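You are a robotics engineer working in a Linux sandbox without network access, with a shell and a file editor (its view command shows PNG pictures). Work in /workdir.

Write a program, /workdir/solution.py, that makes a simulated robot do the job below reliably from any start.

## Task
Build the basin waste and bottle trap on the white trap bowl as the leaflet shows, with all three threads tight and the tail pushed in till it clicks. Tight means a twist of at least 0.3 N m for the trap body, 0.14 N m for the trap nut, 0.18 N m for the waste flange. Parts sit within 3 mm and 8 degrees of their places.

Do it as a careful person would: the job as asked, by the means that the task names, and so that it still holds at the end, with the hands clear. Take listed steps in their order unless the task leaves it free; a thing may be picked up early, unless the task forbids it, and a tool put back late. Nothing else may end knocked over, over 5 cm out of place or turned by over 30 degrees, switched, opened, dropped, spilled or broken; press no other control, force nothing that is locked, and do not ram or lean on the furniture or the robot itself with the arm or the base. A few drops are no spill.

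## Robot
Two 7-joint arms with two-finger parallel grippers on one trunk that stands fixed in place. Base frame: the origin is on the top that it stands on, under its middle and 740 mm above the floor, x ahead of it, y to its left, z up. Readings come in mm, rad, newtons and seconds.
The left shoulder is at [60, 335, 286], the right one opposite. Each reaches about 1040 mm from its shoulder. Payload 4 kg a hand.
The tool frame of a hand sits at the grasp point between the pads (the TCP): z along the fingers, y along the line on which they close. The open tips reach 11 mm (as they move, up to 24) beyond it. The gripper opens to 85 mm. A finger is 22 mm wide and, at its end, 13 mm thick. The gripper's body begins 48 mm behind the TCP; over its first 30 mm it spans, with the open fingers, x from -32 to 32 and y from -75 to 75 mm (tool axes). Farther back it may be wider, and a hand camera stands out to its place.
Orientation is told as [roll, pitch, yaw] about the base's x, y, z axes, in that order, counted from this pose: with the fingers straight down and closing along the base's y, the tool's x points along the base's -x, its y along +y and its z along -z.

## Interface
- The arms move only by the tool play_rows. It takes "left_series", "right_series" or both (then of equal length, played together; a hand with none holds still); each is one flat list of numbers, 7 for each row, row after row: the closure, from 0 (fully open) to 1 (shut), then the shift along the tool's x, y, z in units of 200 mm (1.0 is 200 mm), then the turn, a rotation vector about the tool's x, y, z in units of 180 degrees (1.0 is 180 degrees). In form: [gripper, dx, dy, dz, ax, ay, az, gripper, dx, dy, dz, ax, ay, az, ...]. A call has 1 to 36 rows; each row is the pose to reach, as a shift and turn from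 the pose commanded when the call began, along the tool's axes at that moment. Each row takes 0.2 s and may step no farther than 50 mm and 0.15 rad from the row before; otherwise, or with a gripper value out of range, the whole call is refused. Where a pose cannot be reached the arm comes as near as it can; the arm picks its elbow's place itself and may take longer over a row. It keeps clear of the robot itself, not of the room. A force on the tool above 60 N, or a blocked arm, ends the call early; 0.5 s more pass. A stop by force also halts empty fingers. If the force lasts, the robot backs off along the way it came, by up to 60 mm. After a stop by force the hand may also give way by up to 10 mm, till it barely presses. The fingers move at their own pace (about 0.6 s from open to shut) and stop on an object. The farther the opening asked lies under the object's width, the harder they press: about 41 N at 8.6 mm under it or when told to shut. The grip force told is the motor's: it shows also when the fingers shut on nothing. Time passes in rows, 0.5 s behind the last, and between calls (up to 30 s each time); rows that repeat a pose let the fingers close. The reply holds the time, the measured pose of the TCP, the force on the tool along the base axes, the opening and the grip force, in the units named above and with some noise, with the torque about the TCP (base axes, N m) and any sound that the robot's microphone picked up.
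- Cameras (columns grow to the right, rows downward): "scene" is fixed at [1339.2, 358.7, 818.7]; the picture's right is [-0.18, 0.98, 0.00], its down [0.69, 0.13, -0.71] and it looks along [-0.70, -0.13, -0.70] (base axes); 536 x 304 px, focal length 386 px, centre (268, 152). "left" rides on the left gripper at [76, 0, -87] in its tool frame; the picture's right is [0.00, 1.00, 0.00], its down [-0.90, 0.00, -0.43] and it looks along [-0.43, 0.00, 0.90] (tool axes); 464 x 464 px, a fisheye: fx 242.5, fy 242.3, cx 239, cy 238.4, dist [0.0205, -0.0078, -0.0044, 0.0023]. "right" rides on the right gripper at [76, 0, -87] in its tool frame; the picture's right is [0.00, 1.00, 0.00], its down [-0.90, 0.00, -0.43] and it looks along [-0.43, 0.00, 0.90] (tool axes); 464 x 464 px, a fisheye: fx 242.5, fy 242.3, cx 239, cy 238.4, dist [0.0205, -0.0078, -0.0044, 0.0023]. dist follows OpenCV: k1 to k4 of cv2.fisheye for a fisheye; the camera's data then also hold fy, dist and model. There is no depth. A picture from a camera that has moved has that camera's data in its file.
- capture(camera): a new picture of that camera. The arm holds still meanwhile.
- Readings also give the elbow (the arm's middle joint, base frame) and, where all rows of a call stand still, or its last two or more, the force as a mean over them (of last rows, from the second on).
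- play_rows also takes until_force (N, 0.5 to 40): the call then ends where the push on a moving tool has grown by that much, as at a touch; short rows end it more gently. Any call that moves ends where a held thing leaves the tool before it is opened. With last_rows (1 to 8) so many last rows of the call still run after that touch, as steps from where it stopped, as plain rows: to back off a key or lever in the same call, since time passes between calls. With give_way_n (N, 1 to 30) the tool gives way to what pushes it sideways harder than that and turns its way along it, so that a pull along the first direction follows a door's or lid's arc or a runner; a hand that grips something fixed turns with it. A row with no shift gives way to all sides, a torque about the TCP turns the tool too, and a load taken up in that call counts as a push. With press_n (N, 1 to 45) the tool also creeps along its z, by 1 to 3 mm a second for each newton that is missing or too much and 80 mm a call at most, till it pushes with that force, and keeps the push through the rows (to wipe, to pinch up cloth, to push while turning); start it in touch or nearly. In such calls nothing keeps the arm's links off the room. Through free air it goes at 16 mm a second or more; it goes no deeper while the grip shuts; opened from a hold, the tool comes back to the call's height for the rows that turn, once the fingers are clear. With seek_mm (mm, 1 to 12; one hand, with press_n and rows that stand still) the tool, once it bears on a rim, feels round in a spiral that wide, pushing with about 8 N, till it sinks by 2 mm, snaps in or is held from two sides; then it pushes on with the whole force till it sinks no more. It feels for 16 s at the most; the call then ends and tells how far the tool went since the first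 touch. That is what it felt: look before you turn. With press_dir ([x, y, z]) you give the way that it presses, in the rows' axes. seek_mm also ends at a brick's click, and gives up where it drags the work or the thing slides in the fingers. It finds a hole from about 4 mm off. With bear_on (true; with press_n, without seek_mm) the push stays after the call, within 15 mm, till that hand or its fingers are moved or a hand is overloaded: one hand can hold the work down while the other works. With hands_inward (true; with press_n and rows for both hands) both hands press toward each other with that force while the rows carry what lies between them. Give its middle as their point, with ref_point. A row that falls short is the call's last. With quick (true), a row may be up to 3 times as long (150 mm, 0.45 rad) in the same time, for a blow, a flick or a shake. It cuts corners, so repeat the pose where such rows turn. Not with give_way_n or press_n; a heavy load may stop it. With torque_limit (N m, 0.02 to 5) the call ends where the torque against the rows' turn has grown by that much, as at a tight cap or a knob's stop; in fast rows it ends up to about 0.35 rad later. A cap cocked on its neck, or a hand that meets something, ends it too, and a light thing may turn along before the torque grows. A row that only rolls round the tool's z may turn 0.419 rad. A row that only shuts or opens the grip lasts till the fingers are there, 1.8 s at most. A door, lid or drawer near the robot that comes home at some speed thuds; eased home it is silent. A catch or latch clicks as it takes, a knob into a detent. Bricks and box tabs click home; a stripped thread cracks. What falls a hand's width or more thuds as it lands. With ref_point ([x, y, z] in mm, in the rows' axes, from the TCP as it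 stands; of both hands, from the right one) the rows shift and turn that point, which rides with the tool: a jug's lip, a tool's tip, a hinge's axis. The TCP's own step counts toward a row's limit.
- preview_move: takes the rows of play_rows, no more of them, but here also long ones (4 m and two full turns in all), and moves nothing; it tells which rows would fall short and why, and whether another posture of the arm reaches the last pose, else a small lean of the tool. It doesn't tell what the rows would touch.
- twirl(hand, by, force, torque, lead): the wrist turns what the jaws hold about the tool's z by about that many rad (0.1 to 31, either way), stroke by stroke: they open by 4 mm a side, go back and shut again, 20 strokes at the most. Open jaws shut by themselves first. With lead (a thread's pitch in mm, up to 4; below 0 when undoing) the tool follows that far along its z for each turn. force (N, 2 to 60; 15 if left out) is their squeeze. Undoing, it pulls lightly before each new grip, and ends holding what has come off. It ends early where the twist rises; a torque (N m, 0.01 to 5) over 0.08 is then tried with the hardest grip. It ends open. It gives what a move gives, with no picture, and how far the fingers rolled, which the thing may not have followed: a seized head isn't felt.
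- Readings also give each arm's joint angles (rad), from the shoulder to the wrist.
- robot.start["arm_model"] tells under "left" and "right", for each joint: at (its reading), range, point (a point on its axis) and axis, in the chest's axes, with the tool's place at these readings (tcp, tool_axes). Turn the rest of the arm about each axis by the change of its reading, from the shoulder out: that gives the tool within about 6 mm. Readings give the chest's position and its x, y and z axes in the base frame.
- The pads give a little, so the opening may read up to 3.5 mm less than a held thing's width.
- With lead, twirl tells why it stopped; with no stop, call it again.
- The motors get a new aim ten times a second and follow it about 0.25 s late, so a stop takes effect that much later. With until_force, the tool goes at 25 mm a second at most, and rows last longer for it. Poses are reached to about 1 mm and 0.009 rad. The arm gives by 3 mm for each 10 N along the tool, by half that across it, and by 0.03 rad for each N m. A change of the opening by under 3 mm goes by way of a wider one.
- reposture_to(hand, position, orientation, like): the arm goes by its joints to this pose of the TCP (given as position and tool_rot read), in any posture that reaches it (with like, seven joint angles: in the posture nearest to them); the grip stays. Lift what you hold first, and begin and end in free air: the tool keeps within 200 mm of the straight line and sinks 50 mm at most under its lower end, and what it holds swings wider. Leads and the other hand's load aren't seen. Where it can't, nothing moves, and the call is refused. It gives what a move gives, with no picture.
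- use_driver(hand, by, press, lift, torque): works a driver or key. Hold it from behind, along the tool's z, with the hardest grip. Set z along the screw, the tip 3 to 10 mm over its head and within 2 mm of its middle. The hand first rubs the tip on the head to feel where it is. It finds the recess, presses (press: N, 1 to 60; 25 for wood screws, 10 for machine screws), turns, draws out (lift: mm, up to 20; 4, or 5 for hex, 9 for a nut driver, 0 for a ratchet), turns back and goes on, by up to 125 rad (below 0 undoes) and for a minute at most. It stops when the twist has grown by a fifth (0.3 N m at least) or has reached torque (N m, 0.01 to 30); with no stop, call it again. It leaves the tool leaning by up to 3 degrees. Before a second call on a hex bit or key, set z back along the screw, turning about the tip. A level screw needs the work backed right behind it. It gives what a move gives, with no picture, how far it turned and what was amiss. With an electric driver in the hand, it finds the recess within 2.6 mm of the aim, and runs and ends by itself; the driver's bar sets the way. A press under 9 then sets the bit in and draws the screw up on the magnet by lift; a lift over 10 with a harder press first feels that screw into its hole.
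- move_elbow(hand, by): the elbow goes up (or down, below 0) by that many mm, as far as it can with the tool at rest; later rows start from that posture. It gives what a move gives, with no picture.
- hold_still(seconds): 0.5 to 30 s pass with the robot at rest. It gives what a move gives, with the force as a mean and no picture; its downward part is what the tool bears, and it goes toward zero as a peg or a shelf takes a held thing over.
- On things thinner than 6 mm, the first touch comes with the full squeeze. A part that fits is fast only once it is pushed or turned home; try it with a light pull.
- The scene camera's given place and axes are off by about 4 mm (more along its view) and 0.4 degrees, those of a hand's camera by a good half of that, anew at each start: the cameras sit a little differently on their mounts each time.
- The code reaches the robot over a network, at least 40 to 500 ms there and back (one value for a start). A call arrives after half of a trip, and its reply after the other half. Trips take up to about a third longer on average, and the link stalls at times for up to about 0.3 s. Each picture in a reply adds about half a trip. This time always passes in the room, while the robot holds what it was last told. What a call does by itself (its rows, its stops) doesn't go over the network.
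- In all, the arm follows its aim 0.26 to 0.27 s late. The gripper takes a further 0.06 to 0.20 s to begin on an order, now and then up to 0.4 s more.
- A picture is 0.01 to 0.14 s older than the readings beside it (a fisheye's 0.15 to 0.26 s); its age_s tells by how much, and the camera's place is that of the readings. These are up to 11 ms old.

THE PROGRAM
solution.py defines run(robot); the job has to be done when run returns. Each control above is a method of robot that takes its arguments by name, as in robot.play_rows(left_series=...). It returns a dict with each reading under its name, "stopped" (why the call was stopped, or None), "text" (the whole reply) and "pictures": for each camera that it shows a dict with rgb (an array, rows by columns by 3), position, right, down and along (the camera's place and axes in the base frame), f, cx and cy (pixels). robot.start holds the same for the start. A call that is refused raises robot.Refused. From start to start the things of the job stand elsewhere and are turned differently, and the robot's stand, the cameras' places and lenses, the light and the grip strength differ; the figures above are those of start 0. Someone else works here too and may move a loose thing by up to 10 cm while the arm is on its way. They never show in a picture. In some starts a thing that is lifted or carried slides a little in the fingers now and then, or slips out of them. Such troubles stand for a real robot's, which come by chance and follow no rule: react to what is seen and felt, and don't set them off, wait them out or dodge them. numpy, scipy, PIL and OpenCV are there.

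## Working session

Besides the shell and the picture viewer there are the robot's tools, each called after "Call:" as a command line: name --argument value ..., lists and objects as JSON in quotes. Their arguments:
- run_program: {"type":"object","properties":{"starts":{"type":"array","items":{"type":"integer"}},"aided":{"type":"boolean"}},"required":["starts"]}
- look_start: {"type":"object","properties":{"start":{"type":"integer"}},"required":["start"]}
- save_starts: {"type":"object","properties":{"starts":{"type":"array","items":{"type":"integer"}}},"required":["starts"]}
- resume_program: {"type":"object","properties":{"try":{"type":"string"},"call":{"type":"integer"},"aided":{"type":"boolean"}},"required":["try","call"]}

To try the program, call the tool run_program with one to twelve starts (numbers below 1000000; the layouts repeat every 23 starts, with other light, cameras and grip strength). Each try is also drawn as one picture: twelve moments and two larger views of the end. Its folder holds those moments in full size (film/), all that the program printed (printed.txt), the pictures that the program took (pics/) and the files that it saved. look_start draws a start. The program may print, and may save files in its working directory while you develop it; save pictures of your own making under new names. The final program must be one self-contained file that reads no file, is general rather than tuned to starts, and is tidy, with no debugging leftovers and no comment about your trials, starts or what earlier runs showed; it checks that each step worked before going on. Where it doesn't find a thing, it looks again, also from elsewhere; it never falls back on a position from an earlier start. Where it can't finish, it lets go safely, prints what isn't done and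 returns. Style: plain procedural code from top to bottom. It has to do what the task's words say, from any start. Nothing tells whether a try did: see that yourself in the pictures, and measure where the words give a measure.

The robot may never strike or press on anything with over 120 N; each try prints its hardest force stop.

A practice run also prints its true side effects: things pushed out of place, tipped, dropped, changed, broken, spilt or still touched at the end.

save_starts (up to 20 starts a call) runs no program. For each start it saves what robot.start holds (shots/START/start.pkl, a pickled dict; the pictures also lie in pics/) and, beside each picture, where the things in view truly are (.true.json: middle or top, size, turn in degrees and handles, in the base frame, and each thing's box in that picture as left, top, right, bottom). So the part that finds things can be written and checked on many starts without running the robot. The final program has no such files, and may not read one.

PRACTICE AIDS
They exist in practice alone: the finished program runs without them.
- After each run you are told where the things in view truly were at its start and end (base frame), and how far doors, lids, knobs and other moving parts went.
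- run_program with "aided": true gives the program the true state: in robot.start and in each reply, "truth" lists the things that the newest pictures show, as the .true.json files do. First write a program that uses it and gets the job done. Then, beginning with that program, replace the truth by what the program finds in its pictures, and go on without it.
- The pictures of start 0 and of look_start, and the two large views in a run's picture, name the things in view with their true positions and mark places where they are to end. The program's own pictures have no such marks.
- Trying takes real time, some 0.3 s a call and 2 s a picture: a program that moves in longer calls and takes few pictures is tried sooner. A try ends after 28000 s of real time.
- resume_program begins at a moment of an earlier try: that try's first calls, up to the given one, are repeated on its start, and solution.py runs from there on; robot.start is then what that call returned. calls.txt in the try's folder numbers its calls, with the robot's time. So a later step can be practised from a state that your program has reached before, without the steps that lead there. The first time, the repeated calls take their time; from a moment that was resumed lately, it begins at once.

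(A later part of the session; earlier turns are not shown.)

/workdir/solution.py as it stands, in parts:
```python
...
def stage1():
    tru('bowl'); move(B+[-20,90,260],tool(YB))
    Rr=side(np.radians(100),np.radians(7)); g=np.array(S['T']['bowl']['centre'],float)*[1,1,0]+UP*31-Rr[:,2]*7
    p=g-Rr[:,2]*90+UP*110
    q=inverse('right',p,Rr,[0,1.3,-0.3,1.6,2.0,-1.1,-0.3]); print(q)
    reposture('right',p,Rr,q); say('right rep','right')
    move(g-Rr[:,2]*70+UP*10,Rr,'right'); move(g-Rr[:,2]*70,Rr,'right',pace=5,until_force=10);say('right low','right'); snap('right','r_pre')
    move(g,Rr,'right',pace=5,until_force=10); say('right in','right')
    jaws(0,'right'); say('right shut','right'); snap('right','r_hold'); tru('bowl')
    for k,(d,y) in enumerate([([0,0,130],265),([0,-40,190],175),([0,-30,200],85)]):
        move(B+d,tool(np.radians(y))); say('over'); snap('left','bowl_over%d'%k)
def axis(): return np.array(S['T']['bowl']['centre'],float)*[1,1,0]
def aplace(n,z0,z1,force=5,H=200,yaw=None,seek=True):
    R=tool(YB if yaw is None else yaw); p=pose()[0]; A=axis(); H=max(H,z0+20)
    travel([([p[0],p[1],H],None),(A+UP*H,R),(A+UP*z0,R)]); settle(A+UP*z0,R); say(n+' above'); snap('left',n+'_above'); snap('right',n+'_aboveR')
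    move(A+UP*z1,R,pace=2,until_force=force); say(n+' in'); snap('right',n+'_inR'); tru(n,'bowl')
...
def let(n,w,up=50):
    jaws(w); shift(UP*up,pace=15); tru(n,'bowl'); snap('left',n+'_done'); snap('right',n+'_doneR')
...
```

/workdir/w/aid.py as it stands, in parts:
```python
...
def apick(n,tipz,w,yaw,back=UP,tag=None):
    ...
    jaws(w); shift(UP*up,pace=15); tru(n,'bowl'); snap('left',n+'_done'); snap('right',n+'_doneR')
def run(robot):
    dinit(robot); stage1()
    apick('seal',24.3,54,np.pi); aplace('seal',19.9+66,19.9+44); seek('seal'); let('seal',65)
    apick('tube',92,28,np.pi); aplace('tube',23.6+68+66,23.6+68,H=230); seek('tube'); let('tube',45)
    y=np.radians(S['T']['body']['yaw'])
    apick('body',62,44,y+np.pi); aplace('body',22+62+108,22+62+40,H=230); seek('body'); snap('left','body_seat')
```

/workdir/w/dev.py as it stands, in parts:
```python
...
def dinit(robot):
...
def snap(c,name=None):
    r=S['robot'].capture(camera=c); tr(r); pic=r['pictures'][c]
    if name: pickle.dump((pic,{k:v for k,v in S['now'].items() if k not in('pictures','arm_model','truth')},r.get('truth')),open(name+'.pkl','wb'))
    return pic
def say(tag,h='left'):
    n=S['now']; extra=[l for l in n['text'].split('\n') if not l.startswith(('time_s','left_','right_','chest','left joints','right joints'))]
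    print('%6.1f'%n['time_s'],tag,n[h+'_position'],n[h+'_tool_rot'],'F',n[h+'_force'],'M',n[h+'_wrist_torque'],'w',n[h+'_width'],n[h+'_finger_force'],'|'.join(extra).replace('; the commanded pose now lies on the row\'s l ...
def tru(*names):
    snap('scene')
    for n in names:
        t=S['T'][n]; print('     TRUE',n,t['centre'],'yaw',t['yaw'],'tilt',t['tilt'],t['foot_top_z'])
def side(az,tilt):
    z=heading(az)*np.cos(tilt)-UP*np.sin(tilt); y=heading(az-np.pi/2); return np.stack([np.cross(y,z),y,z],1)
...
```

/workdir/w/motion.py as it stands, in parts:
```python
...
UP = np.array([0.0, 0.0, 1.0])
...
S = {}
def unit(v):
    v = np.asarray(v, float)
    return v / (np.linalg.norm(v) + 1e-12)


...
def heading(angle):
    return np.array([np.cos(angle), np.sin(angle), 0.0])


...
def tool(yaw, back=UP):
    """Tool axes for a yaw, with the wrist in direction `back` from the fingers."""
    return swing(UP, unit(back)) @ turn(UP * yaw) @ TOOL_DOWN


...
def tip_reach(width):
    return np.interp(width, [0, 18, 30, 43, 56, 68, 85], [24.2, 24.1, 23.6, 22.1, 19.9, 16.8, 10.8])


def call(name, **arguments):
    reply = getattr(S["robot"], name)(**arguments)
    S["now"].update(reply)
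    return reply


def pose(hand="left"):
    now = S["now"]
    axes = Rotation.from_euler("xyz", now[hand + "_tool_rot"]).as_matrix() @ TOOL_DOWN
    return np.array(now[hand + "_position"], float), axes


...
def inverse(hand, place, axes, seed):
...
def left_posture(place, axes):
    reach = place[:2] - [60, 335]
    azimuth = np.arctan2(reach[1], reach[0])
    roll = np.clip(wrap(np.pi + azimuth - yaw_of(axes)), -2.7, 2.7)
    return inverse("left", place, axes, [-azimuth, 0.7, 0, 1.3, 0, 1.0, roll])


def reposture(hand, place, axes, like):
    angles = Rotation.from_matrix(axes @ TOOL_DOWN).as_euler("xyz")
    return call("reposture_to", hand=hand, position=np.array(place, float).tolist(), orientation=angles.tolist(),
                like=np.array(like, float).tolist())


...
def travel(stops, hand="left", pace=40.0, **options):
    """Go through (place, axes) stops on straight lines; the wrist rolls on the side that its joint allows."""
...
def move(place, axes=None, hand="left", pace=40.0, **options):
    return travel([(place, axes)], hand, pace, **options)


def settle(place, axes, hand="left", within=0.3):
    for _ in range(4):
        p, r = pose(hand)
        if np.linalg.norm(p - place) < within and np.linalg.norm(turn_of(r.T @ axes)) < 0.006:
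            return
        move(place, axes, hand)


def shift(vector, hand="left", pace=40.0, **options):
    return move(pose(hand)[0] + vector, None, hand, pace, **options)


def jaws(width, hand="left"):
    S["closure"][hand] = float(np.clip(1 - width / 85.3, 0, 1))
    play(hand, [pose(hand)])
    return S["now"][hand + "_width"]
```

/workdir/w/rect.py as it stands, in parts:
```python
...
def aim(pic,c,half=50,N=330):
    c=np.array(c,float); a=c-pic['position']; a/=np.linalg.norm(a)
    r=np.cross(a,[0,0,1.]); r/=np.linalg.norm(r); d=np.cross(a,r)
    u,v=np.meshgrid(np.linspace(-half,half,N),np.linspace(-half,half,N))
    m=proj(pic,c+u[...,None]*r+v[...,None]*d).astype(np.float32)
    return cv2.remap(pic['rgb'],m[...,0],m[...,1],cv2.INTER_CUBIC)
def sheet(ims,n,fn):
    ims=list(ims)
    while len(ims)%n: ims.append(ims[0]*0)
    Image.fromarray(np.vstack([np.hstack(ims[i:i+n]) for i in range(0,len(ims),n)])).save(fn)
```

Call:
resume_program --try "008_start0" --call 19 --aided true

```text
start 0: the program ran to its end; ended at 235 s after 99 calls; force stops 0; side effects: bt bowl is still touched; bt body is still touched; picture: runs/009_start0/film.png
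truly, at the start (base frame, mm): trap bowl middle [863.0, 496.0, 30.0], turned 124.0 degrees; bowl seal middle [520.0, 216.0, 26.0], turned 45.0 degrees; dip tube middle [408.0, 316.0, 69.0], turned 45.0 degrees; compression washer middle [528.0, 160.0, 13.0], turned -110.0 degrees; basin gasket middle [639.0, 335.0, 27.0], turned 45.0 degrees; hair basket middle [726.0, 603.0, 21.0], turned -99.0 degrees; waste cover middle [500.0, 404.0, 27.0], turned 94.0 degrees; trap body middle [685.0, 270.0, 39.0], turned 60.0 degrees; trap nut middle [437.0, 251.0, 25.0], turned -125.0 degrees; waste tail middle [576.0, 484.0, 64.0], turned 45.0 degrees; waste flange middle [675.0, 511.0, 9.0], turned -138.0 degrees; trap leaflet middle [452.0, 630.0, 133.0], turned 42.0 degrees; trap kit board middle [550.0, 356.0, 16.0], turned 45.0 degrees
truly, at the end (base frame, mm): trap bowl middle [411.0, 28.0, 30.0], turned 72.0 degrees; bowl seal middle [412.0, 28.0, 48.0], turned 130.0 degrees; dip tube middle [410.0, 30.0, 49.0], turned 131.0 degrees; compression washer middle [528.0, 160.0, 13.0], turned -110.0 degrees; basin gasket middle [639.0, 335.0, 27.0], turned 45.0 degrees; hair basket middle [726.0, 603.0, 21.0], turned -99.0 degrees; waste cover middle [500.0, 404.0, 27.0], turned 94.0 degrees; trap body middle [411.0, 32.0, 119.0], turned 84.0 degrees; trap nut middle [437.0, 251.0, 25.0], turned -125.0 degrees; waste tail middle [576.0, 484.0, 64.0], turned 45.0 degrees; waste flange middle [675.0, 511.0, 9.0], turned -138.0 degrees; clip pack middle [281.0, 16.0, 9.0], turned 49.0 degrees; olive pack middle [203.0, 94.0, 9.0], turned 49.0 degrees; trap kit board middle [550.0, 356.0, 16.0], turned 45.0 degrees
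9] M [0.02, 0.0, -0.01] w 54.9 40.9 the left tool went since the first touch: [-1.2, -3.8, 0.3]|stopped in row 3 (left hand): it sank and bears again, or is held from two sides; the commanded pose is now the measured one
     TRUE seal [412.0, 28.0, 50.0] yaw 129.0 tilt 3 [46.0, 54.0]
     TRUE seal [412.0, 28.0, 48.0] yaw 130.0 tilt 0 [46.0, 50.0]
     TRUE bowl [411.0, 28.0, 30.0] yaw 72.0 tilt 0 [0.0, 60.0]
 136.8 tube down [407.4, 315.1, 115.4] [0.0, -0.005, 3.14] F [0.2, -0.3, -0.2] M [0.01, -0.01, 0.01] w 50.0 0.0 
 138.9 tube shut [407.3, 315.1, 115.5] [0.0, -0.005, 3.142] F [-0.1, -0.1, 0.1] M [-0.01, 0.0, 0.03] w 28.7 40.7 
 141.1 tube lifted [407.6, 316.0, 141.0] [0.0, -0.005, 3.14] F [-0.2, -0.2, 0.1] M [-0.04, -0.04, -0.02] w 28.7 40.9 
 150.5 tube above [410.9, 28.1, 158.0] [-0.007, 0.003, -1.658] F [-0.4, 0.0, -0.1] M [0.03, 0.01, -0.01] w 28.7 41.0 
 159.6 tube in [411.3, 27.6, 95.6] [0.002, 0.005, -1.658] F [-0.5, -0.9, 0.3] M [-0.02, -0.01, -0.02] w 28.7 40.9 stopped in row 34 (left hand): touch
     TRUE tube [411.0, 29.0, 49.0] yaw 130.0 tilt 1 [4.0, 94.0]
     TRUE bowl [411.0, 28.0, 30.0] yaw 72.0 tilt 0 [0.0, 60.0]
 178.2 tube seek [409.6, 27.6, 95.4] [0.007, -0.007, -1.669] F [1.3, -3.2, 7.9] M [-0.04, 0.0, 0.09] w 28.7 40.8 the left tool went since the first touch: [-2.0, 0.1, -0.2]
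     TRUE tube [410.0, 28.0, 49.0] yaw 130.0 tilt 0 [4.0, 94.0]
     TRUE tube [411.0, 28.0, 49.0] yaw 130.0 tilt 0 [4.0, 94.0]
     TRUE bowl [412.0, 28.0, 30.0] yaw 72.0 tilt 0 [0.0, 60.0]
 195.9 body down [684.8, 270.2, 82.7] [0.002, 0.002, -2.096] F [0.7, -0.4, -0.1] M [-0.02, 0.0, 0.01] w 65.6 0.0 
 198.0 body shut [684.8, 270.2, 83.7] [0.0, 0.002, -2.096] F [0.6, 0.3, 0.4] M [0.01, 0.0, -0.01] w 42.8 40.8 
 200.4 body lifted [684.3, 270.4, 109.0] [0.002, 0.002, -2.096] F [-0.1, 0.1, -1.5] M [0.04, -0.03, 0.0] w 42.8 40.4 
 209.4 body above [410.4, 28.1, 191.8] [-0.002, -0.003, -1.654] F [0.9, -0.4, -1.0] M [0.01, -0.01, 0.0] w 42.8 40.4 
 215.0 body in [411.8, 28.1, 163.9] [-0.002, -0.002, -1.656] F [0.2, 0.4, 0.0] M [0.05, 0.01, 0.02] w 42.8 40.5 stopped in row 17 (left hand): touch
     TRUE body [412.0, 28.0, 119.0] yaw 85.0 tilt 0 [80.0, 158.0]
     TRUE bowl [412.0, 28.0, 30.0] yaw 72.0 tilt 0 [0.0, 60.0]
 233.6 body seek [410.4, 31.1, 163.0] [0.005, -0.004, -1.676] F [-0.3, -0.4, 7.5] M [0.06, -0.02, 0.01] w 42.8 40.6 the left tool went since the first touch: [-1.1, 2.4, -0.5]
     TRUE body [411.0, 32.0, 119.0] yaw 84.0 tilt 1 [79.0, 159.0]
```

```bash
cd /workdir; cat $(ls -d runs/*|tail -1)/printed.txt | head -48| cut -c1-250; tail -1 $(ls -d runs/*|tail -1)/calls.txt
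```

```text
     TRUE bowl [412.0, 30.0, 30.0] yaw 72.0 tilt 0 [0.0, 60.0]
[-0.31  1.08 -0.31  1.9   1.99 -1.26 -0.28]
  58.2 right rep [428.6, -64.4, 152.4] [0.019, 1.445, -1.379] F [-0.1, -0.3, 0.7] M [0.01, -0.01, -0.03] w 84.9 0.0 
  61.3 right low [426.0, -45.1, 40.4] [-0.061, 1.447, -1.457] F [-0.1, 0.4, 0.1] M [0.0, -0.02, -0.01] w 84.9 0.0 
  65.7 right in [416.0, 14.3, 32.6] [0.03, 1.44, -1.365] F [2.7, 0.3, -0.1] M [-0.05, -0.08, 0.17] w 84.9 0.1 stopped in row 14 (right hand): touch
  67.8 right shut [415.3, 13.8, 33.8] [0.051, 1.445, -1.338] F [1.8, -1.6, 2.8] M [0.03, 0.04, 0.31] w 55.7 40.3 
     TRUE bowl [412.0, 31.0, 30.0] yaw 72.0 tilt 0 [0.0, 60.0]
  70.6 over [410.4, 28.3, 129.0] [0.0, 0.003, -1.66] F [0.1, -0.6, -0.3] M [0.04, -0.03, -0.05] w 85.2 0.2 
  74.5 over [410.0, -8.0, 190.6] [0.002, 0.004, 3.059] F [-0.7, -0.2, 1.0] M [-0.01, -0.03, 0.0] w 85.2 0.1 
  78.4 over [409.2, -0.2, 200.7] [0.0, 0.004, 1.478] F [0.4, 0.3, 0.8] M [-0.01, -0.01, -0.03] w 85.2 0.2 
  91.6 seal down [519.7, 216.3, 44.5] [-0.003, -0.002, -3.138] F [-0.3, -0.3, -1.2] M [0.01, 0.02, -0.04] w 76.2 0.1 
  93.7 seal shut [519.8, 216.2, 44.4] [0.004, -0.002, -3.141] F [0.0, 0.1, 0.5] M [0.01, 0.02, 0.0] w 54.9 40.8 
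  95.9 seal lifted [520.4, 216.4, 69.5] [0.004, 0.0, -3.141] F [0.1, 0.2, -0.2] M [-0.04, 0.01, 0.01] w 54.9 40.8 
 105.6 seal above [410.7, 31.0, 86.4] [0.004, 0.003, -1.663] F [0.3, 0.9, 1.5] M [-0.03, 0.0, 0.02] w 54.9 40.8 
 110.2 seal in [412.1, 31.6, 65.4] [-0.004, -0.004, -1.658] F [-0.6, -0.1, 3.0] M [0.01, 0.01, 0.06] w 54.9 40.9 
     TRUE seal [412.0, 31.0, 50.0] yaw 130.0 tilt 3 [46.0, 54.0]
     TRUE bowl [412.0, 31.0, 30.0] yaw 72.0 tilt 0 [0.0, 60.0]
 119.7 seal seek [411.4, 27.5, 65.6] [-0.007, 0.007, -1.664] F [-0.9, 0.8, 0.9] M [0.02, 0.0, -0.01] w 54.9 40.9 the left tool went since the first touch: [-1.2, -3.8, 0.3]|stopped in row 3 (left hand): it sank and bears again, or is held from two si
     TRUE seal [412.0, 28.0, 50.0] yaw 129.0 tilt 3 [46.0, 54.0]
     TRUE seal [412.0, 28.0, 48.0] yaw 130.0 tilt 0 [46.0, 50.0]
     TRUE bowl [411.0, 28.0, 30.0] yaw 72.0 tilt 0 [0.0, 60.0]
 136.8 tube down [407.4, 315.1, 115.4] [0.0, -0.005, 3.14] F [0.2, -0.3, -0.2] M [0.01, -0.01, 0.01] w 50.0 0.0 
 138.9 tube shut [407.3, 315.1, 115.5] [0.0, -0.005, 3.142] F [-0.1, -0.1, 0.1] M [-0.01, 0.0, 0.03] w 28.7 40.7 
 141.1 tube lifted [407.6, 316.0, 141.0] [0.0, -0.005, 3.14] F [-0.2, -0.2, 0.1] M [-0.04, -0.04, -0.02] w 28.7 40.9 
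 150.5 tube above [410.9, 28.1, 158.0] [-0.007, 0.003, -1.658] F [-0.4, 0.0, -0.1] M [0.03, 0.01, -0.01] w 28.7 41.0 
 159.6 tube in [411.3, 27.6, 95.6] [0.002, 0.005, -1.658] F [-0.5, -0.9, 0.3] M [-0.02, -0.01, -0.02] w 28.7 40.9 stopped in row 34 (left hand): touch
     TRUE tube [411.0, 29.0, 49.0] yaw 130.0 tilt 1 [4.0, 94.0]
     TRUE bowl [411.0, 28.0, 30.0] yaw 72.0 tilt 0 [0.0, 60.0]
 178.2 tube seek [409.6, 27.6, 95.4] [0.007, -0.007, -1.669] F [1.3, -3.2, 7.9] M [-0.04, 0.0, 0.09] w 28.7 40.8 the left tool went since the first touch: [-2.0, 0.1, -0.2]
     TRUE tube [410.0, 28.0, 49.0] yaw 130.0 tilt 0 [4.0, 94.0]
     TRUE tube [411.0, 28.0, 49.0] yaw 130.0 tilt 0 [4.0, 94.0]
     TRUE bowl [412.0, 28.0, 30.0] yaw 72.0 tilt 0 [0.0, 60.0]
 195.9 body down [684.8, 270.2, 82.7] [0.002, 0.002, -2.096] F [0.7, -0.4, -0.1] M [-0.02, 0.0, 0.01] w 65.6 0.0 
 198.0 body shut [684.8, 270.2, 83.7] [0.0, 0.002, -2.096] F [0.6, 0.3, 0.4] M [0.01, 0.0, -0.01] w 42.8 40.8 
 200.4 body lifted [684.3, 270.4, 109.0] [0.002, 0.002, -2.096] F [-0.1, 0.1, -1.5] M [0.04, -0.03, 0.0] w 42.8 40.4 
 209.4 body above [410.4, 28.1, 191.8] [-0.002, -0.003, -1.654] F [0.9, -0.4, -1.0] M [0.01, -0.01, 0.0] w 42.8 40.4 
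 215.0 body in [411.8, 28.1, 163.9] [-0.002, -0.002, -1.656] F [0.2, 0.4, 0.0] M [0.05, 0.01, 0.02] w 42.8 40.5 stopped in row 17 (left hand): touch
     TRUE body [412.0, 28.0, 119.0] yaw 85.0 tilt 0 [80.0, 158.0]
     TRUE bowl [412.0, 28.0, 30.0] yaw 72.0 tilt 0 [0.0, 60.0]
 233.6 body seek [410.4, 31.1, 163.0] [0.005, -0.004, -1.676] F [-0.3, -0.4, 7.5] M [0.06, -0.02, 0.01] w 42.8 40.6 the left tool went since the first touch: [-1.1, 2.4, -0.5]
     TRUE body [411.0, 32.0, 119.0] yaw 84.0 tilt 1 [79.0, 159.0]
118 234.6 s capture
```

```bash
cd /workdir; python3 - <<'E'
exec(open('/workdir/w/rect.py').read())
ims=[pickle.load(open(f'runs/009_start0/{n}.pkl','rb'))[0]['rgb'] for n in ('bowl_over0','seal_above','seal_inR','tube_done','body_above','body_inR')]
sheet(ims,3,'w/a.png')
E
```

```text
(no output)
```

View /workdir/w/a.png

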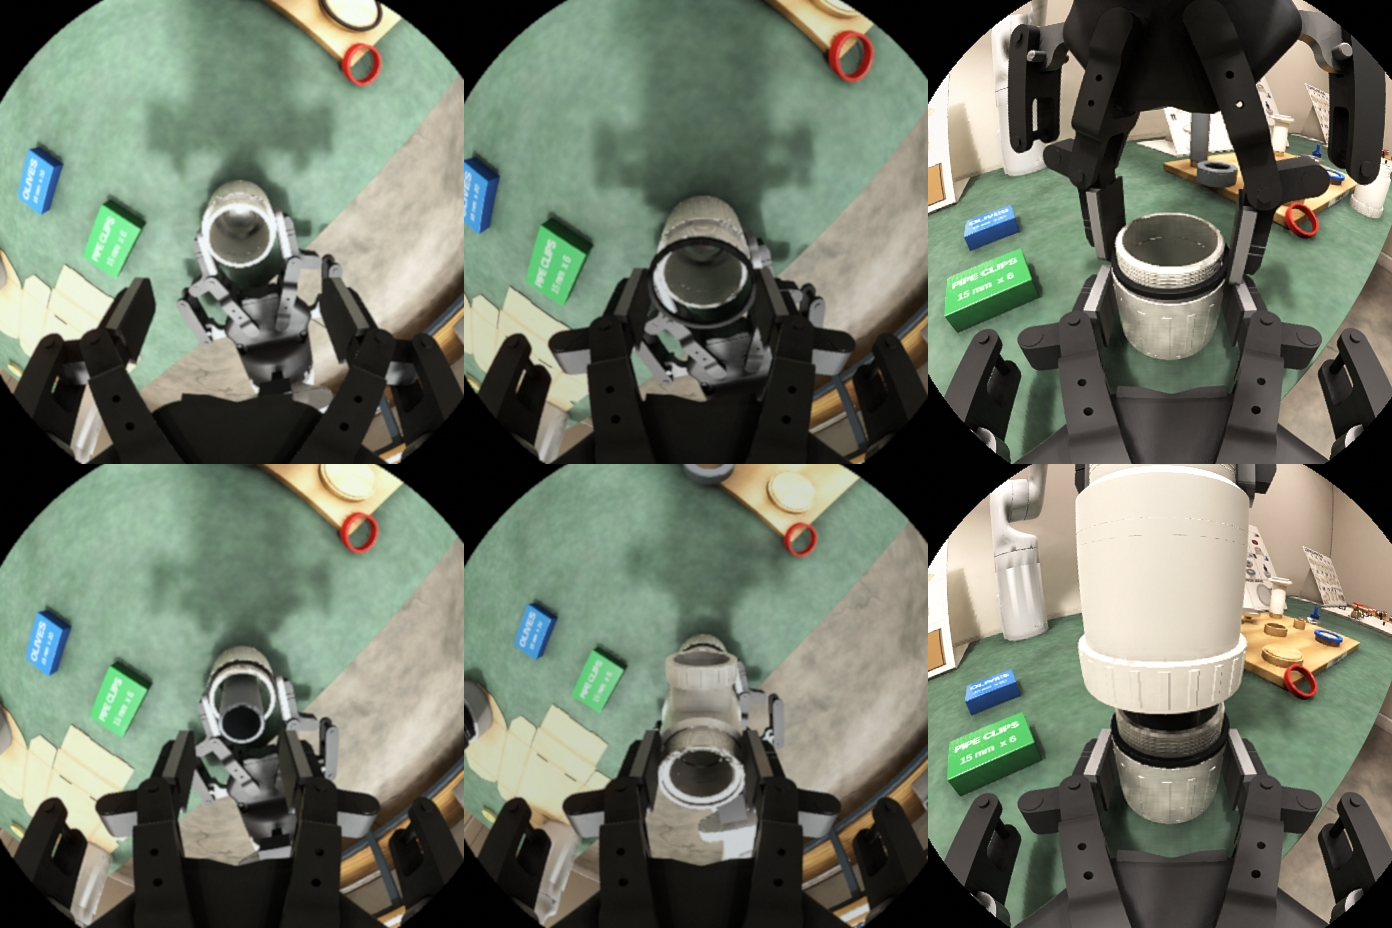

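```bash
cd /workdir; python3 - <<'E'
import pickle,cv2,numpy as np
for s in range(23):
    d=pickle.load(open(f'shots/{s}/start.pkl','rb')); o=[]
    for c in('left','right'):
        g=cv2.cvtColor(d['pictures'][c]['rgb'],cv2.COLOR_RGB2GRAY).astype(np.float32)[260:400,60:400]
        a=np.hypot(cv2.Sobel(g,-1,1,0),cv2.Sobel(g,-1,0,1)); g2=cv2.GaussianBlur(g,(0,0),1.5); b=np.hypot(cv2.Sobel(g2,-1,1,0),cv2.Sobel(g2,-1,0,1))
        o.append(round(np.percentile(a,99)/np.percentile(b,99),2))
    p=d['pictures']['left']
    print(s,o,p['f'],p['fy'],p['cx'],p['cy'],p['dist'],end=' || ' if s%2==0 else '\n')
E
cat > w/show.py <<'E'
def run(robot):
    dinit(robot)
    move([520,330,330]); p=np.array([600,380,300.]); R=tool(np.pi); reposture('left',p,R,left_posture(p,R))
    Rr=side(np.radians(90),0); g=np.array([450,40,120.])
    q=inverse('right',g,Rr,[0,1.3,-0.3,1.6,2.0,-1.1,-0.3]); reposture('right',g,Rr,q); say('r','right')
    C=g+[0,0,76]
    for n,tip,w,mid in [('tube',96,28,30),('tail',96,52,30),('seal',24.3,55,0),('gasket',24.3,53,0),('body',14+62,44,22),('washer',1,38,-3),('nut',8,52,-3),('flange',9,58,0),('basket',28,8,6),('cover',14,46,0)]:
        t=S['T'][n]; yaw=np.pi*1.25
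        if n=='body': yaw=np.radians(t['yaw'])+np.pi
        if n=='basket': yaw=np.pi
        g=apick(n,tip,w,yaw); R=pose()[1]
        R1=tool(np.radians(265)); e=tip_reach(w)+mid
        travel([([g[0],g[1],230],None),(C+[0,60,e+20],R1),(C+[0,0,e],R1)]); snap('right',n+'_side'); snap('left',n+'_sideL')
        if n=='body': move(C+[0,5,e],tool(np.radians(175))); snap('right',n+'_side2')
        back=unit([0,1.3,1]); move(C+[0,0,0]+back*(e+mid*0.8),tool(np.radians(265),back)); say('under'); snap('right',n+'_under')
        if n=='body':
            back=unit([0,1,0.1]); move(C+[0,-10,0]+back*(e+mid*1.8),tool(np.radians(265),back)); say('under2'); snap('right',n+'_under2')
        travel([(C+[0,100,60],R1),([g[0],g[1],230],R),(g+UP*15,R)]); settle(g+UP*15,R); move(g,R,pace=3,until_force=5); jaws(w+20); shift(UP*40)
E
python3 - <<'E'
s=open('/workdir/w/aid.py').read()
open('/workdir/w/aid0.py','w').write(s[:s.index('def run(')])
E
cat w/motion.py w/dev.py w/aid0.py w/show.py > solution.py
```

```text
0 [np.float32(1.59), np.float32(1.89)] 242.5 242.3 239.0 238.4 [ 0.0205 -0.0078 -0.0044  0.0023] || 1 [np.float32(1.73), np.float32(1.95)] 242.5 242.3 239.0 238.4 [ 0.0205 -0.0078 -0.0044  0.0023]
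2 [np.float32(1.72), np.float32(1.71)] 242.5 242.3 239.0 238.4 [ 0.0205 -0.0078 -0.0044  0.0023] || 3 [np.float32(2.07), np.float32(1.66)] 242.5 242.3 239.0 238.4 [ 0.0205 -0.0078 -0.0044  0.0023]
4 [np.float32(1.83), np.float32(1.86)] 242.5 242.3 239.0 238.4 [ 0.0205 -0.0078 -0.0044  0.0023] || 5 [np.float32(1.6), np.float32(1.53)] 242.5 242.3 239.0 238.4 [ 0.0205 -0.0078 -0.0044  0.0023]
6 [np.float32(1.77), np.float32(1.77)] 242.5 242.3 239.0 238.4 [ 0.0205 -0.0078 -0.0044  0.0023] || 7 [np.float32(1.75), np.float32(1.46)] 242.5 242.3 239.0 238.4 [ 0.0205 -0.0078 -0.0044  0.0023]
8 [np.float32(1.7), np.float32(1.66)] 242.5 242.3 239.0 238.4 [ 0.0205 -0.0078 -0.0044  0.0023] || 9 [np.float32(1.75), np.float32(1.42)] 242.5 242.3 239.0 238.4 [ 0.0205 -0.0078 -0.0044  0.0023]
10 [np.float32(1.72), np.float32(1.88)] 242.5 242.3 239.0 238.4 [ 0.0205 -0.0078 -0.0044  0.0023] || 11 [np.float32(1.84), np.float32(1.69)] 242.5 242.3 239.0 238.4 [ 0.0205 -0.0078 -0.0044  0.0023]
12 [np.float32(1.55), np.float32(1.76)] 242.5 242.3 239.0 238.4 [ 0.0205 -0.0078 -0.0044  0.0023] || 13 [np.float32(1.67), np.float32(1.5)] 242.5 242.3 239.0 238.4 [ 0.0205 -0.0078 -0.0044  0.0023]
14 [np.float32(1.57), np.float32(1.67)] 242.5 242.3 239.0 238.4 [ 0.0205 -0.0078 -0.0044  0.0023] || 15 [np.float32(1.85), np.float32(1.68)] 242.5 242.3 239.0 238.4 [ 0.0205 -0.0078 -0.0044  0.0023]
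16 [np.float32(1.56), np.float32(1.71)] 242.5 242.3 239.0 238.4 [ 0.0205 -0.0078 -0.0044  0.0023] || 17 [np.float32(1.54), np.float32(1.52)] 242.5 242.3 239.0 238.4 [ 0.0205 -0.0078 -0.0044  0.0023]
18 [np.float32(1.85), np.float32(1.66)] 242.5 242.3 239.0 238.4 [ 0.0205 -0.0078 -0.0044  0.0023] || 19 [np.float32(1.7), np.float32(1.68)] 242.5 242.3 239.0 238.4 [ 0.0205 -0.0078 -0.0044  0.0023]
20 [np.float32(1.55), np.float32(1.59)] 242.5 242.3 239.0 238.4 [ 0.0205 -0.0078 -0.0044  0.0023] || 21 [np.float32(1.56), np.float32(1.66)] 242.5 242.3 239.0 238.4 [ 0.0205 -0.0078 -0.0044  0.0023]
22 [np.float32(1.8), np.float32(1.63)] 242.5 242.3 239.0 238.4 [ 0.0205 -0.0078 -0.0044  0.0023] || 
```

```bash
cd /workdir; sed -i "s/('tube',96,28,30),('tail',96,52,30),('seal',24.3,55,0),('gasket',24.3,53,0),('body',14+62,44,22)/('tube',72,28,30),('tail',70,52,30),('seal',.3,55,0),('gasket',.3,53,0),('body',62,44,22)/; s/g=apick(n,tip,w,yaw)/g=apick(n,tip+t['foot_top_z'][0],w,yaw)/" w/show.py; cat w/motion.py w/dev.py w/aid0.py w/show.py > solution.py
```

```text
(no output)
```

Call:
run_program --starts '[4]' --aided true

```text
start 4: the program ran to its end; ended at 372 s after 257 calls; force stops 2, the hardest at 64 N; side effects: none; picture: runs/010_start4/film.png
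truly, at the start (base frame, mm): trap bowl middle [836.0, 551.0, 30.0], turned 178.0 degrees; bowl seal middle [520.0, 216.0, 26.0], turned 45.0 degrees; dip tube middle [408.0, 316.0, 69.0], turned 45.0 degrees; compression washer middle [610.0, 191.0, 5.0], turned -28.0 degrees; basin gasket middle [639.0, 335.0, 27.0], turned 45.0 degrees; hair basket middle [684.0, 278.0, 21.0], turned 101.0 degrees; waste cover middle [726.0, 368.0, 27.0], turned -91.0 degrees; trap body middle [499.0, 390.0, 53.0], turned -115.0 degrees; trap nut middle [574.0, 281.0, 25.0], turned 89.0 degrees; waste tail middle [576.0, 484.0, 64.0], turned 45.0 degrees; waste flange middle [389.0, 240.0, 9.0], turned -151.0 degrees; trap leaflet middle [542.0, 686.0, 133.0], turned 46.0 degrees; trap kit board middle [550.0, 356.0, 16.0], turned 45.0 degrees
truly, at the end (base frame, mm): trap bowl middle [836.0, 551.0, 30.0], turned 178.0 degrees; bowl seal middle [520.0, 217.0, 26.0], turned 45.0 degrees; dip tube middle [408.0, 317.0, 69.0], turned 45.0 degrees; compression washer middle [594.0, 204.0, 5.0], turned -19.0 degrees; basin gasket middle [639.0, 334.0, 27.0], turned 45.0 degrees; hair basket middle [685.0, 278.0, 21.0], turned 101.0 degrees; waste cover middle [726.0, 369.0, 27.0], turned -91.0 degrees; trap body middle [457.0, 181.0, 30.0], turned -34.0 degrees; trap nut middle [575.0, 282.0, 25.0], turned 89.0 degrees; waste tail middle [576.0, 485.0, 64.0], turned 45.0 degrees; waste flange middle [359.0, 256.0, 9.0], turned -142.0 degrees; trap kit board middle [550.0, 356.0, 16.0], turned 45.0 degrees; clip pack middle [281.0, 16.0, 9.0], turned 49.0 degrees; olive pack middle [203.0, 94.0, 9.0], turned 49.0 degrees; trap leaflet middle [542.0, 686.0, 133.0], turned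 46.0 degrees
.382] F [-2.0, -0.6, 17.1] M [-0.18, -0.44, -0.15] w 80.8 0.1 hardest press of base, trunk or arm so far: 68 N|stops so far: 8, the hardest at 64 N|stopped in row 2 (left hand): touch
 280.8 flange shut [391.9, 229.3, 56.6] [0.017, 0.009, -2.37] F [-0.7, -3.9, 12.4] M [-0.07, -0.16, -0.15] w 49.8 16.2 hardest press of base, trunk or arm so far: 68 N|stops so far: 8, the hardest at 64 N
 282.7 flange lifted [391.7, 233.1, 72.4] [0.005, 0.004, -2.369] F [-0.2, -0.2, -0.1] M [-0.02, -0.01, 0.0] w 26.1 21.6 hardest press of base, trunk or arm so far: 68 N|stops so far: 8, the hardest at 64 N|stopped in row 4 (left hand): the held thing left the tool; the commanded pose is now the measured one
 289.3 under [445.2, 52.7, 210.0] [0.112, -0.914, -1.712] F [0.2, -0.1, 0.1] M [-0.02, 0.0, 0.0] w 26.1 21.4 hardest press of base, trunk or arm so far: 68 N|stops so far: 8, the hardest at 64 N
 312.8 basket down [683.7, 277.6, 50.4] [-0.005, -0.004, 3.138] F [-0.7, 0.1, 0.3] M [0.0, -0.02, 0.0] w 29.6 0.0 hardest press of base, trunk or arm so far: 68 N|stops so far: 9, the hardest at 64 N
 313.9 basket shut [683.8, 278.0, 50.8] [-0.005, -0.002, 3.138] F [0.1, -1.0, 0.2] M [-0.03, -0.02, -0.03] w 8.8 33.8 hardest press of base, trunk or arm so far: 68 N|stops so far: 9, the hardest at 64 N
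 315.7 basket lifted [684.0, 278.1, 75.4] [-0.005, -0.002, 3.138] F [-0.5, -0.4, 0.8] M [0.03, -0.01, 0.02] w 8.8 34.3 hardest press of base, trunk or arm so far: 68 N|stops so far: 9, the hardest at 64 N
 323.4 under [450.1, 67.8, 216.5] [0.113, -0.913, -1.705] F [0.2, 0.0, 0.1] M [0.0, 0.01, 0.02] w 8.8 34.5 hardest press of base, trunk or arm so far: 68 N|stops so far: 9, the hardest at 64 N
 347.2 cover down [726.1, 368.1, 49.0] [-0.005, 0.005, -2.354] F [-0.2, -0.6, -0.5] M [0.01, -0.01, 0.01] w 67.6 0.1 hardest press of base, trunk or arm so far: 68 N|stops so far: 9, the hardest at 64 N
 349.2 cover shut [726.1, 368.0, 49.4] [-0.005, 0.005, -2.354] F [-0.8, -0.4, 0.8] M [0.06, 0.01, 0.02] w 47.9 33.9 hardest press of base, trunk or arm so far: 68 N|stops so far: 9, the hardest at 64 N
 351.0 cover lifted [725.5, 368.4, 74.7] [-0.005, 0.005, -2.354] F [-0.5, -0.1, -1.3] M [0.0, 0.01, 0.0] w 47.9 34.1 hardest press of base, trunk or arm so far: 68 N|stops so far: 9, the hardest at 64 N
 358.6 under [453.7, 56.7, 209.4] [0.119, -0.909, -1.717] F [0.1, -0.2, -0.5] M [0.09, 0.0, -0.02] w 47.9 34.0 hardest press of base, trunk or arm so far: 68 N|stops so far: 9, the hardest at 64 N
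```

```bash
cd /workdir; D=$(ls -d runs/*|tail -1); grep -E "shut|under|Error" $D/printed.txt | cut -c1-200
```

```text
  33.1 tube shut [408.3, 316.0, 120.4] [0.002, -0.005, -2.358] F [0.5, -1.0, 0.1] M [-0.01, 0.02, 0.0] w 27.8 33.9 
  41.2 under [447.6, 105.7, 243.3] [0.115, -0.916, -1.721] F [-0.3, 0.0, -1.0] M [0.03, -0.01, -0.01] w 27.8 33.7 
  63.7 tail shut [575.6, 485.1, 115.7] [0.002, 0.0, -2.353] F [0.2, 0.1, -0.7] M [0.0, -0.01, 0.0] w 52.4 33.9 
  72.9 under [450.2, 96.7, 242.6] [0.115, -0.911, -1.715] F [-0.7, -0.4, -0.8] M [0.03, 0.02, -0.05] w 52.4 34.0 
  97.2 seal shut [519.9, 215.7, 44.0] [0.002, 0.001, -2.354] F [0.1, 0.5, 0.2] M [-0.03, 0.01, 0.01] w 55.0 33.6 
 105.6 under [448.8, 56.0, 206.6] [0.119, -0.914, -1.717] F [-0.5, 0.0, -0.3] M [0.01, -0.04, -0.01] w 55.0 33.7 
 130.2 gasket shut [639.0, 335.3, 45.2] [-0.003, 0.003, -2.356] F [0.1, -0.3, 0.9] M [0.0, -0.03, -0.04] w 52.7 34.1 
 139.2 under [448.5, 55.6, 213.2] [0.117, -0.908, -1.719] F [-0.7, 0.5, 0.6] M [-0.05, 0.0, -0.01] w 52.7 33.7 
 166.6 body shut [497.0, 391.0, 100.0] [0.0, -0.001, 1.135] F [0.2, 0.8, -0.2] M [0.04, 0.0, -0.01] w 42.9 33.8 
 184.1 under [448.3, 88.9, 234.5] [0.119, -0.911, -1.719] F [0.3, -0.4, -1.0] M [0.04, 0.0, 0.0] w 42.9 33.7 
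 186.2 under2 [450.5, 111.4, 203.8] [0.739, -1.44, -2.32] F [-0.1, -0.7, -1.1] M [0.04, 0.0, 0.02] w 42.9 33.8 the left upper arm leant on something, up to 15 N
 211.8 washer shut [614.2, 187.4, 32.6] [0.014, 0.009, -2.354] F [3.0, -2.1, 12.3] M [-0.09, -0.09, 0.0] w 0.0 24.0 hardest press of base, trunk or arm so far: 68 N|stops so far: 7
 220.0 under [449.5, 53.8, 207.9] [0.124, -0.906, -1.725] F [0.3, -1.1, 0.6] M [0.02, -0.03, 0.03] w 0.0 26.6 hardest press of base, trunk or arm so far: 68 N|stops so far: 7
 244.3 nut shut [574.0, 279.3, 42.8] [0.002, 0.004, -2.356] F [0.5, -0.8, 0.3] M [0.01, -0.05, 0.0] w 52.7 33.6 hardest press of base, trunk or arm so far: 68 N|stops so far: 7
 252.9 under [447.9, 50.6, 206.4] [0.126, -0.909, -1.716] F [0.1, 0.6, 0.0] M [-0.02, 0.01, 0.0] w 52.7 33.7 hardest press of base, trunk or arm so far: 68 N|stops so far: 7
 280.8 flange shut [391.9, 229.3, 56.6] [0.017, 0.009, -2.37] F [-0.7, -3.9, 12.4] M [-0.07, -0.16, -0.15] w 49.8 16.2 hardest press of base, trunk or arm so far: 68 N|stops so far: 8, the hardest at 
 289.3 under [445.2, 52.7, 210.0] [0.112, -0.914, -1.712] F [0.2, -0.1, 0.1] M [-0.02, 0.0, 0.0] w 26.1 21.4 hardest press of base, trunk or arm so far: 68 N|stops so far: 8, the hardest at 64 N
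 313.9 basket shut [683.8, 278.0, 50.8] [-0.005, -0.002, 3.138] F [0.1, -1.0, 0.2] M [-0.03, -0.02, -0.03] w 8.8 33.8 hardest press of base, trunk or arm so far: 68 N|stops so far: 9, the hardest at 6
 323.4 under [450.1, 67.8, 216.5] [0.113, -0.913, -1.705] F [0.2, 0.0, 0.1] M [0.0, 0.01, 0.02] w 8.8 34.5 hardest press of base, trunk or arm so far: 68 N|stops so far: 9, the hardest at 64 N
 349.2 cover shut [726.1, 368.0, 49.4] [-0.005, 0.005, -2.354] F [-0.8, -0.4, 0.8] M [0.06, 0.01, 0.02] w 47.9 33.9 hardest press of base, trunk or arm so far: 68 N|stops so far: 9, the hardest at 64 
 358.6 under [453.7, 56.7, 209.4] [0.119, -0.909, -1.717] F [0.1, -0.2, -0.5] M [0.09, 0.0, -0.02] w 47.9 34.0 hardest press of base, trunk or arm so far: 68 N|stops so far: 9, the hardest at 64 N
```

```bash
cd /workdir; D=runs/010_start4; grep -A3 -E "under2" $D/printed.txt | cut -c1-330; grep "flange down" $D/printed.txt | cut -c1-200; python3 - <<'E'
exec(open('/workdir/w/rect.py').read())
ims=[]
for n in 'tail_side tail_under body_side body_side2 body_under body_under2 nut_side nut_under basket_side basket_under cover_side cover_under'.split():
    pic,now,_=pickle.load(open(f'runs/010_start4/{n}.pkl','rb'))
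    ims.append(aim(pic,[450,40,196],50 if n[:4] in('tail','body') else 36))
sheet(ims,4,'w/a.png')
E
```

```text
 186.2 under2 [450.5, 111.4, 203.8] [0.739, -1.44, -2.32] F [-0.1, -0.7, -1.1] M [0.04, 0.0, 0.02] w 42.9 33.8 the left upper arm leant on something, up to 15 N
 210.2 washer down [610.6, 189.9, 29.0] [-0.005, 0.002, -2.355] F [-0.7, -1.4, 8.5] M [0.24, 0.29, 0.01] w 60.6 1.9 hardest press of base, trunk or arm so far: 68 N|stops so far: 7
 211.8 washer shut [614.2, 187.4, 32.6] [0.014, 0.009, -2.354] F [3.0, -2.1, 12.3] M [-0.09, -0.09, 0.0] w 0.0 24.0 hardest press of base, trunk or arm so far: 68 N|stops so far: 7
 213.3 washer lifted [610.9, 189.3, 33.0] [-0.004, 0.002, -2.353] F [-1.1, -0.4, -0.1] M [0.01, -0.02, 0.01] w 0.0 26.5 hardest press of base, trunk or arm so far: 68 N|stops so far: 7|stopped in row 3 (left hand): the held thing left the tool; the commanded pose is now the measured one
 275.0 flange down [391.2, 230.1, 57.0] [0.028, 0.017, -2.382] F [-2.0, -0.6, 17.1] M [-0.18, -0.44, -0.15] w 80.8 0.1 hardest press of base, trunk or arm so far: 68 N|stops so far: 8, the hardest at 
```

View /workdir/w/a.png

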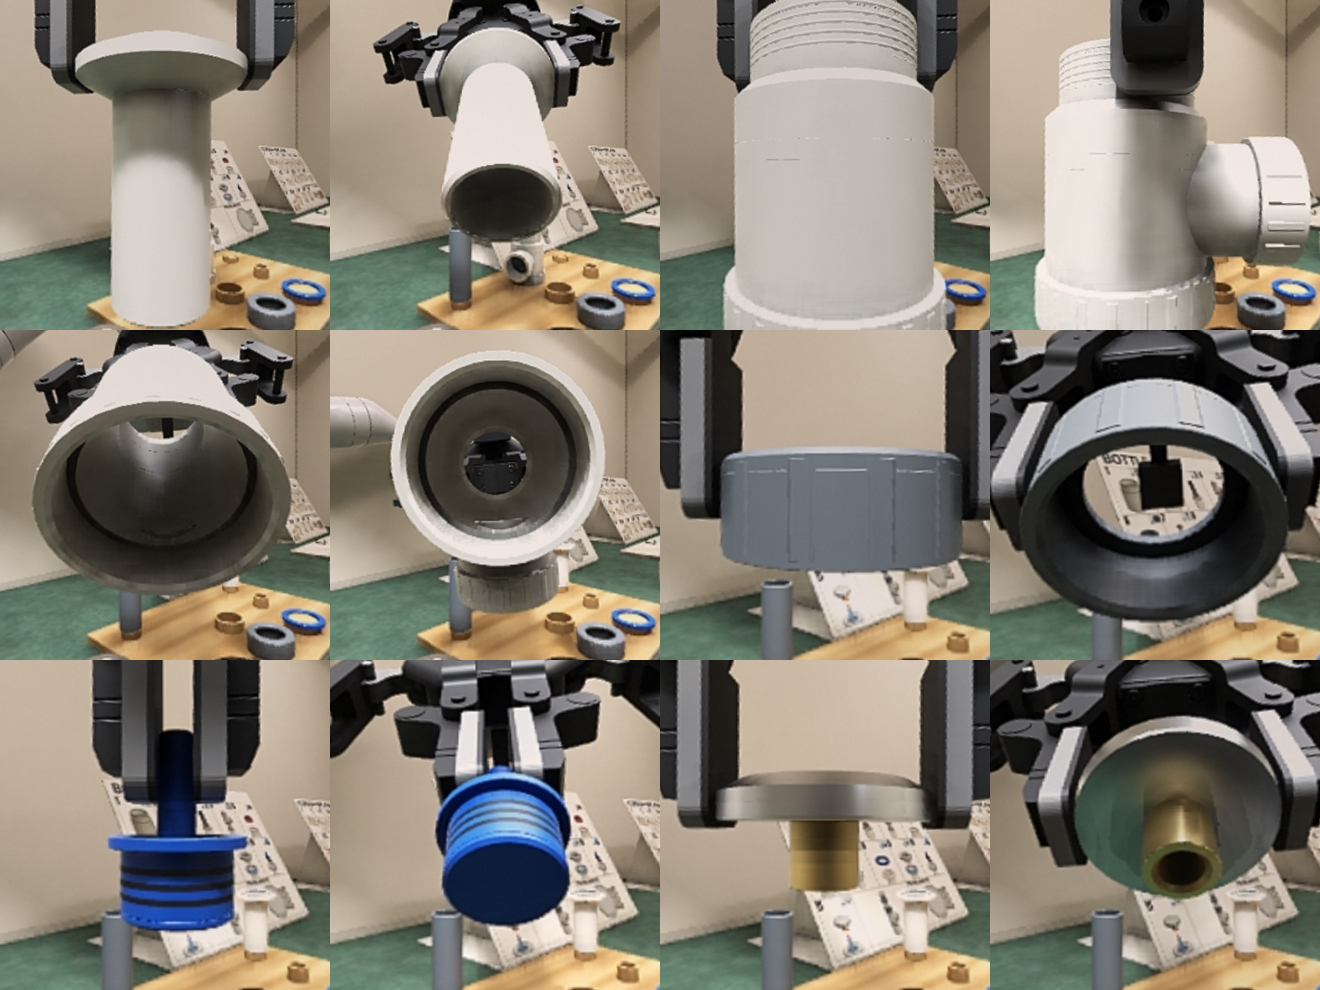

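```bash
cd /workdir
python3 - <<'E'
s=open('w/aid0.py').read()
s=s.replace("np.radians(7)); g=np.array(S['T']['bowl']['centre'],float)*[1,1,0]+UP*31-Rr[:,2]*7","np.radians(13)); g=np.array(S['T']['bowl']['centre'],float)*[1,1,0]+UP*27-heading(np.radians(100))*7")
s=s.replace("[([0,0,130],265),([0,-40,190],175),([0,-30,200],85)]","[([0,0,130],265)]")
s=s.replace("def aplace(n,z0,z1,force=5,H=200,yaw=None,seek=True):","def aplace(n,z0,z1,force=5,H=200,yaw=None,off=0):").replace("A=axis();","A=axis()+off;")
open('w/aid0.py','w').write(s)
E
cat > w/aid.py <<'E'
def tw(n,by,**kw):
    call('twirl',hand='left',by=by,**kw); say(n+' twirl'); say('   r','right'); tru(n,'bowl')
def run(robot):
    dinit(robot); stage1()
    apick('seal',24.3,54,np.pi); aplace('seal',19.9+66,19.9+47); let('seal',65)
    apick('tube',92,28,np.pi); aplace('tube',23.6+68+66,23.6+68,H=230); let('tube',45)
    y=np.radians(S['T']['body']['yaw'])
    apick('body',64,44,y+np.pi); aplace('body',22+64+100,22+64+64,H=230,off=heading(YB+np.pi)*2.5)
    p=pose()[0]; move([*axis()[:2],p[2]],tool(YB)); say('centred'); shift(-UP*20,pace=1.5,until_force=5); say('on neck'); tru('body','tube','bowl'); snap('right','body_on')
    tw('body',3.0,force=20,lead=2.5,torque=0.35)
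    tw('body',3.0,force=20,lead=2.5,torque=0.35)
    tw('body',20.0,force=20,lead=2.5,torque=0.35); snap('right','body_tw')
E
cat w/motion.py w/dev.py w/aid0.py w/aid.py > solution.py; cat > w/last.sh <<'E'
cd /workdir; D=$(ls -d runs/*|tail -1); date; echo $D; tail -n ${1:-40} $D/printed.txt | cut -c1-${2:-420}; tail -1 $D/calls.txt
E
```

```text
(no output)
```

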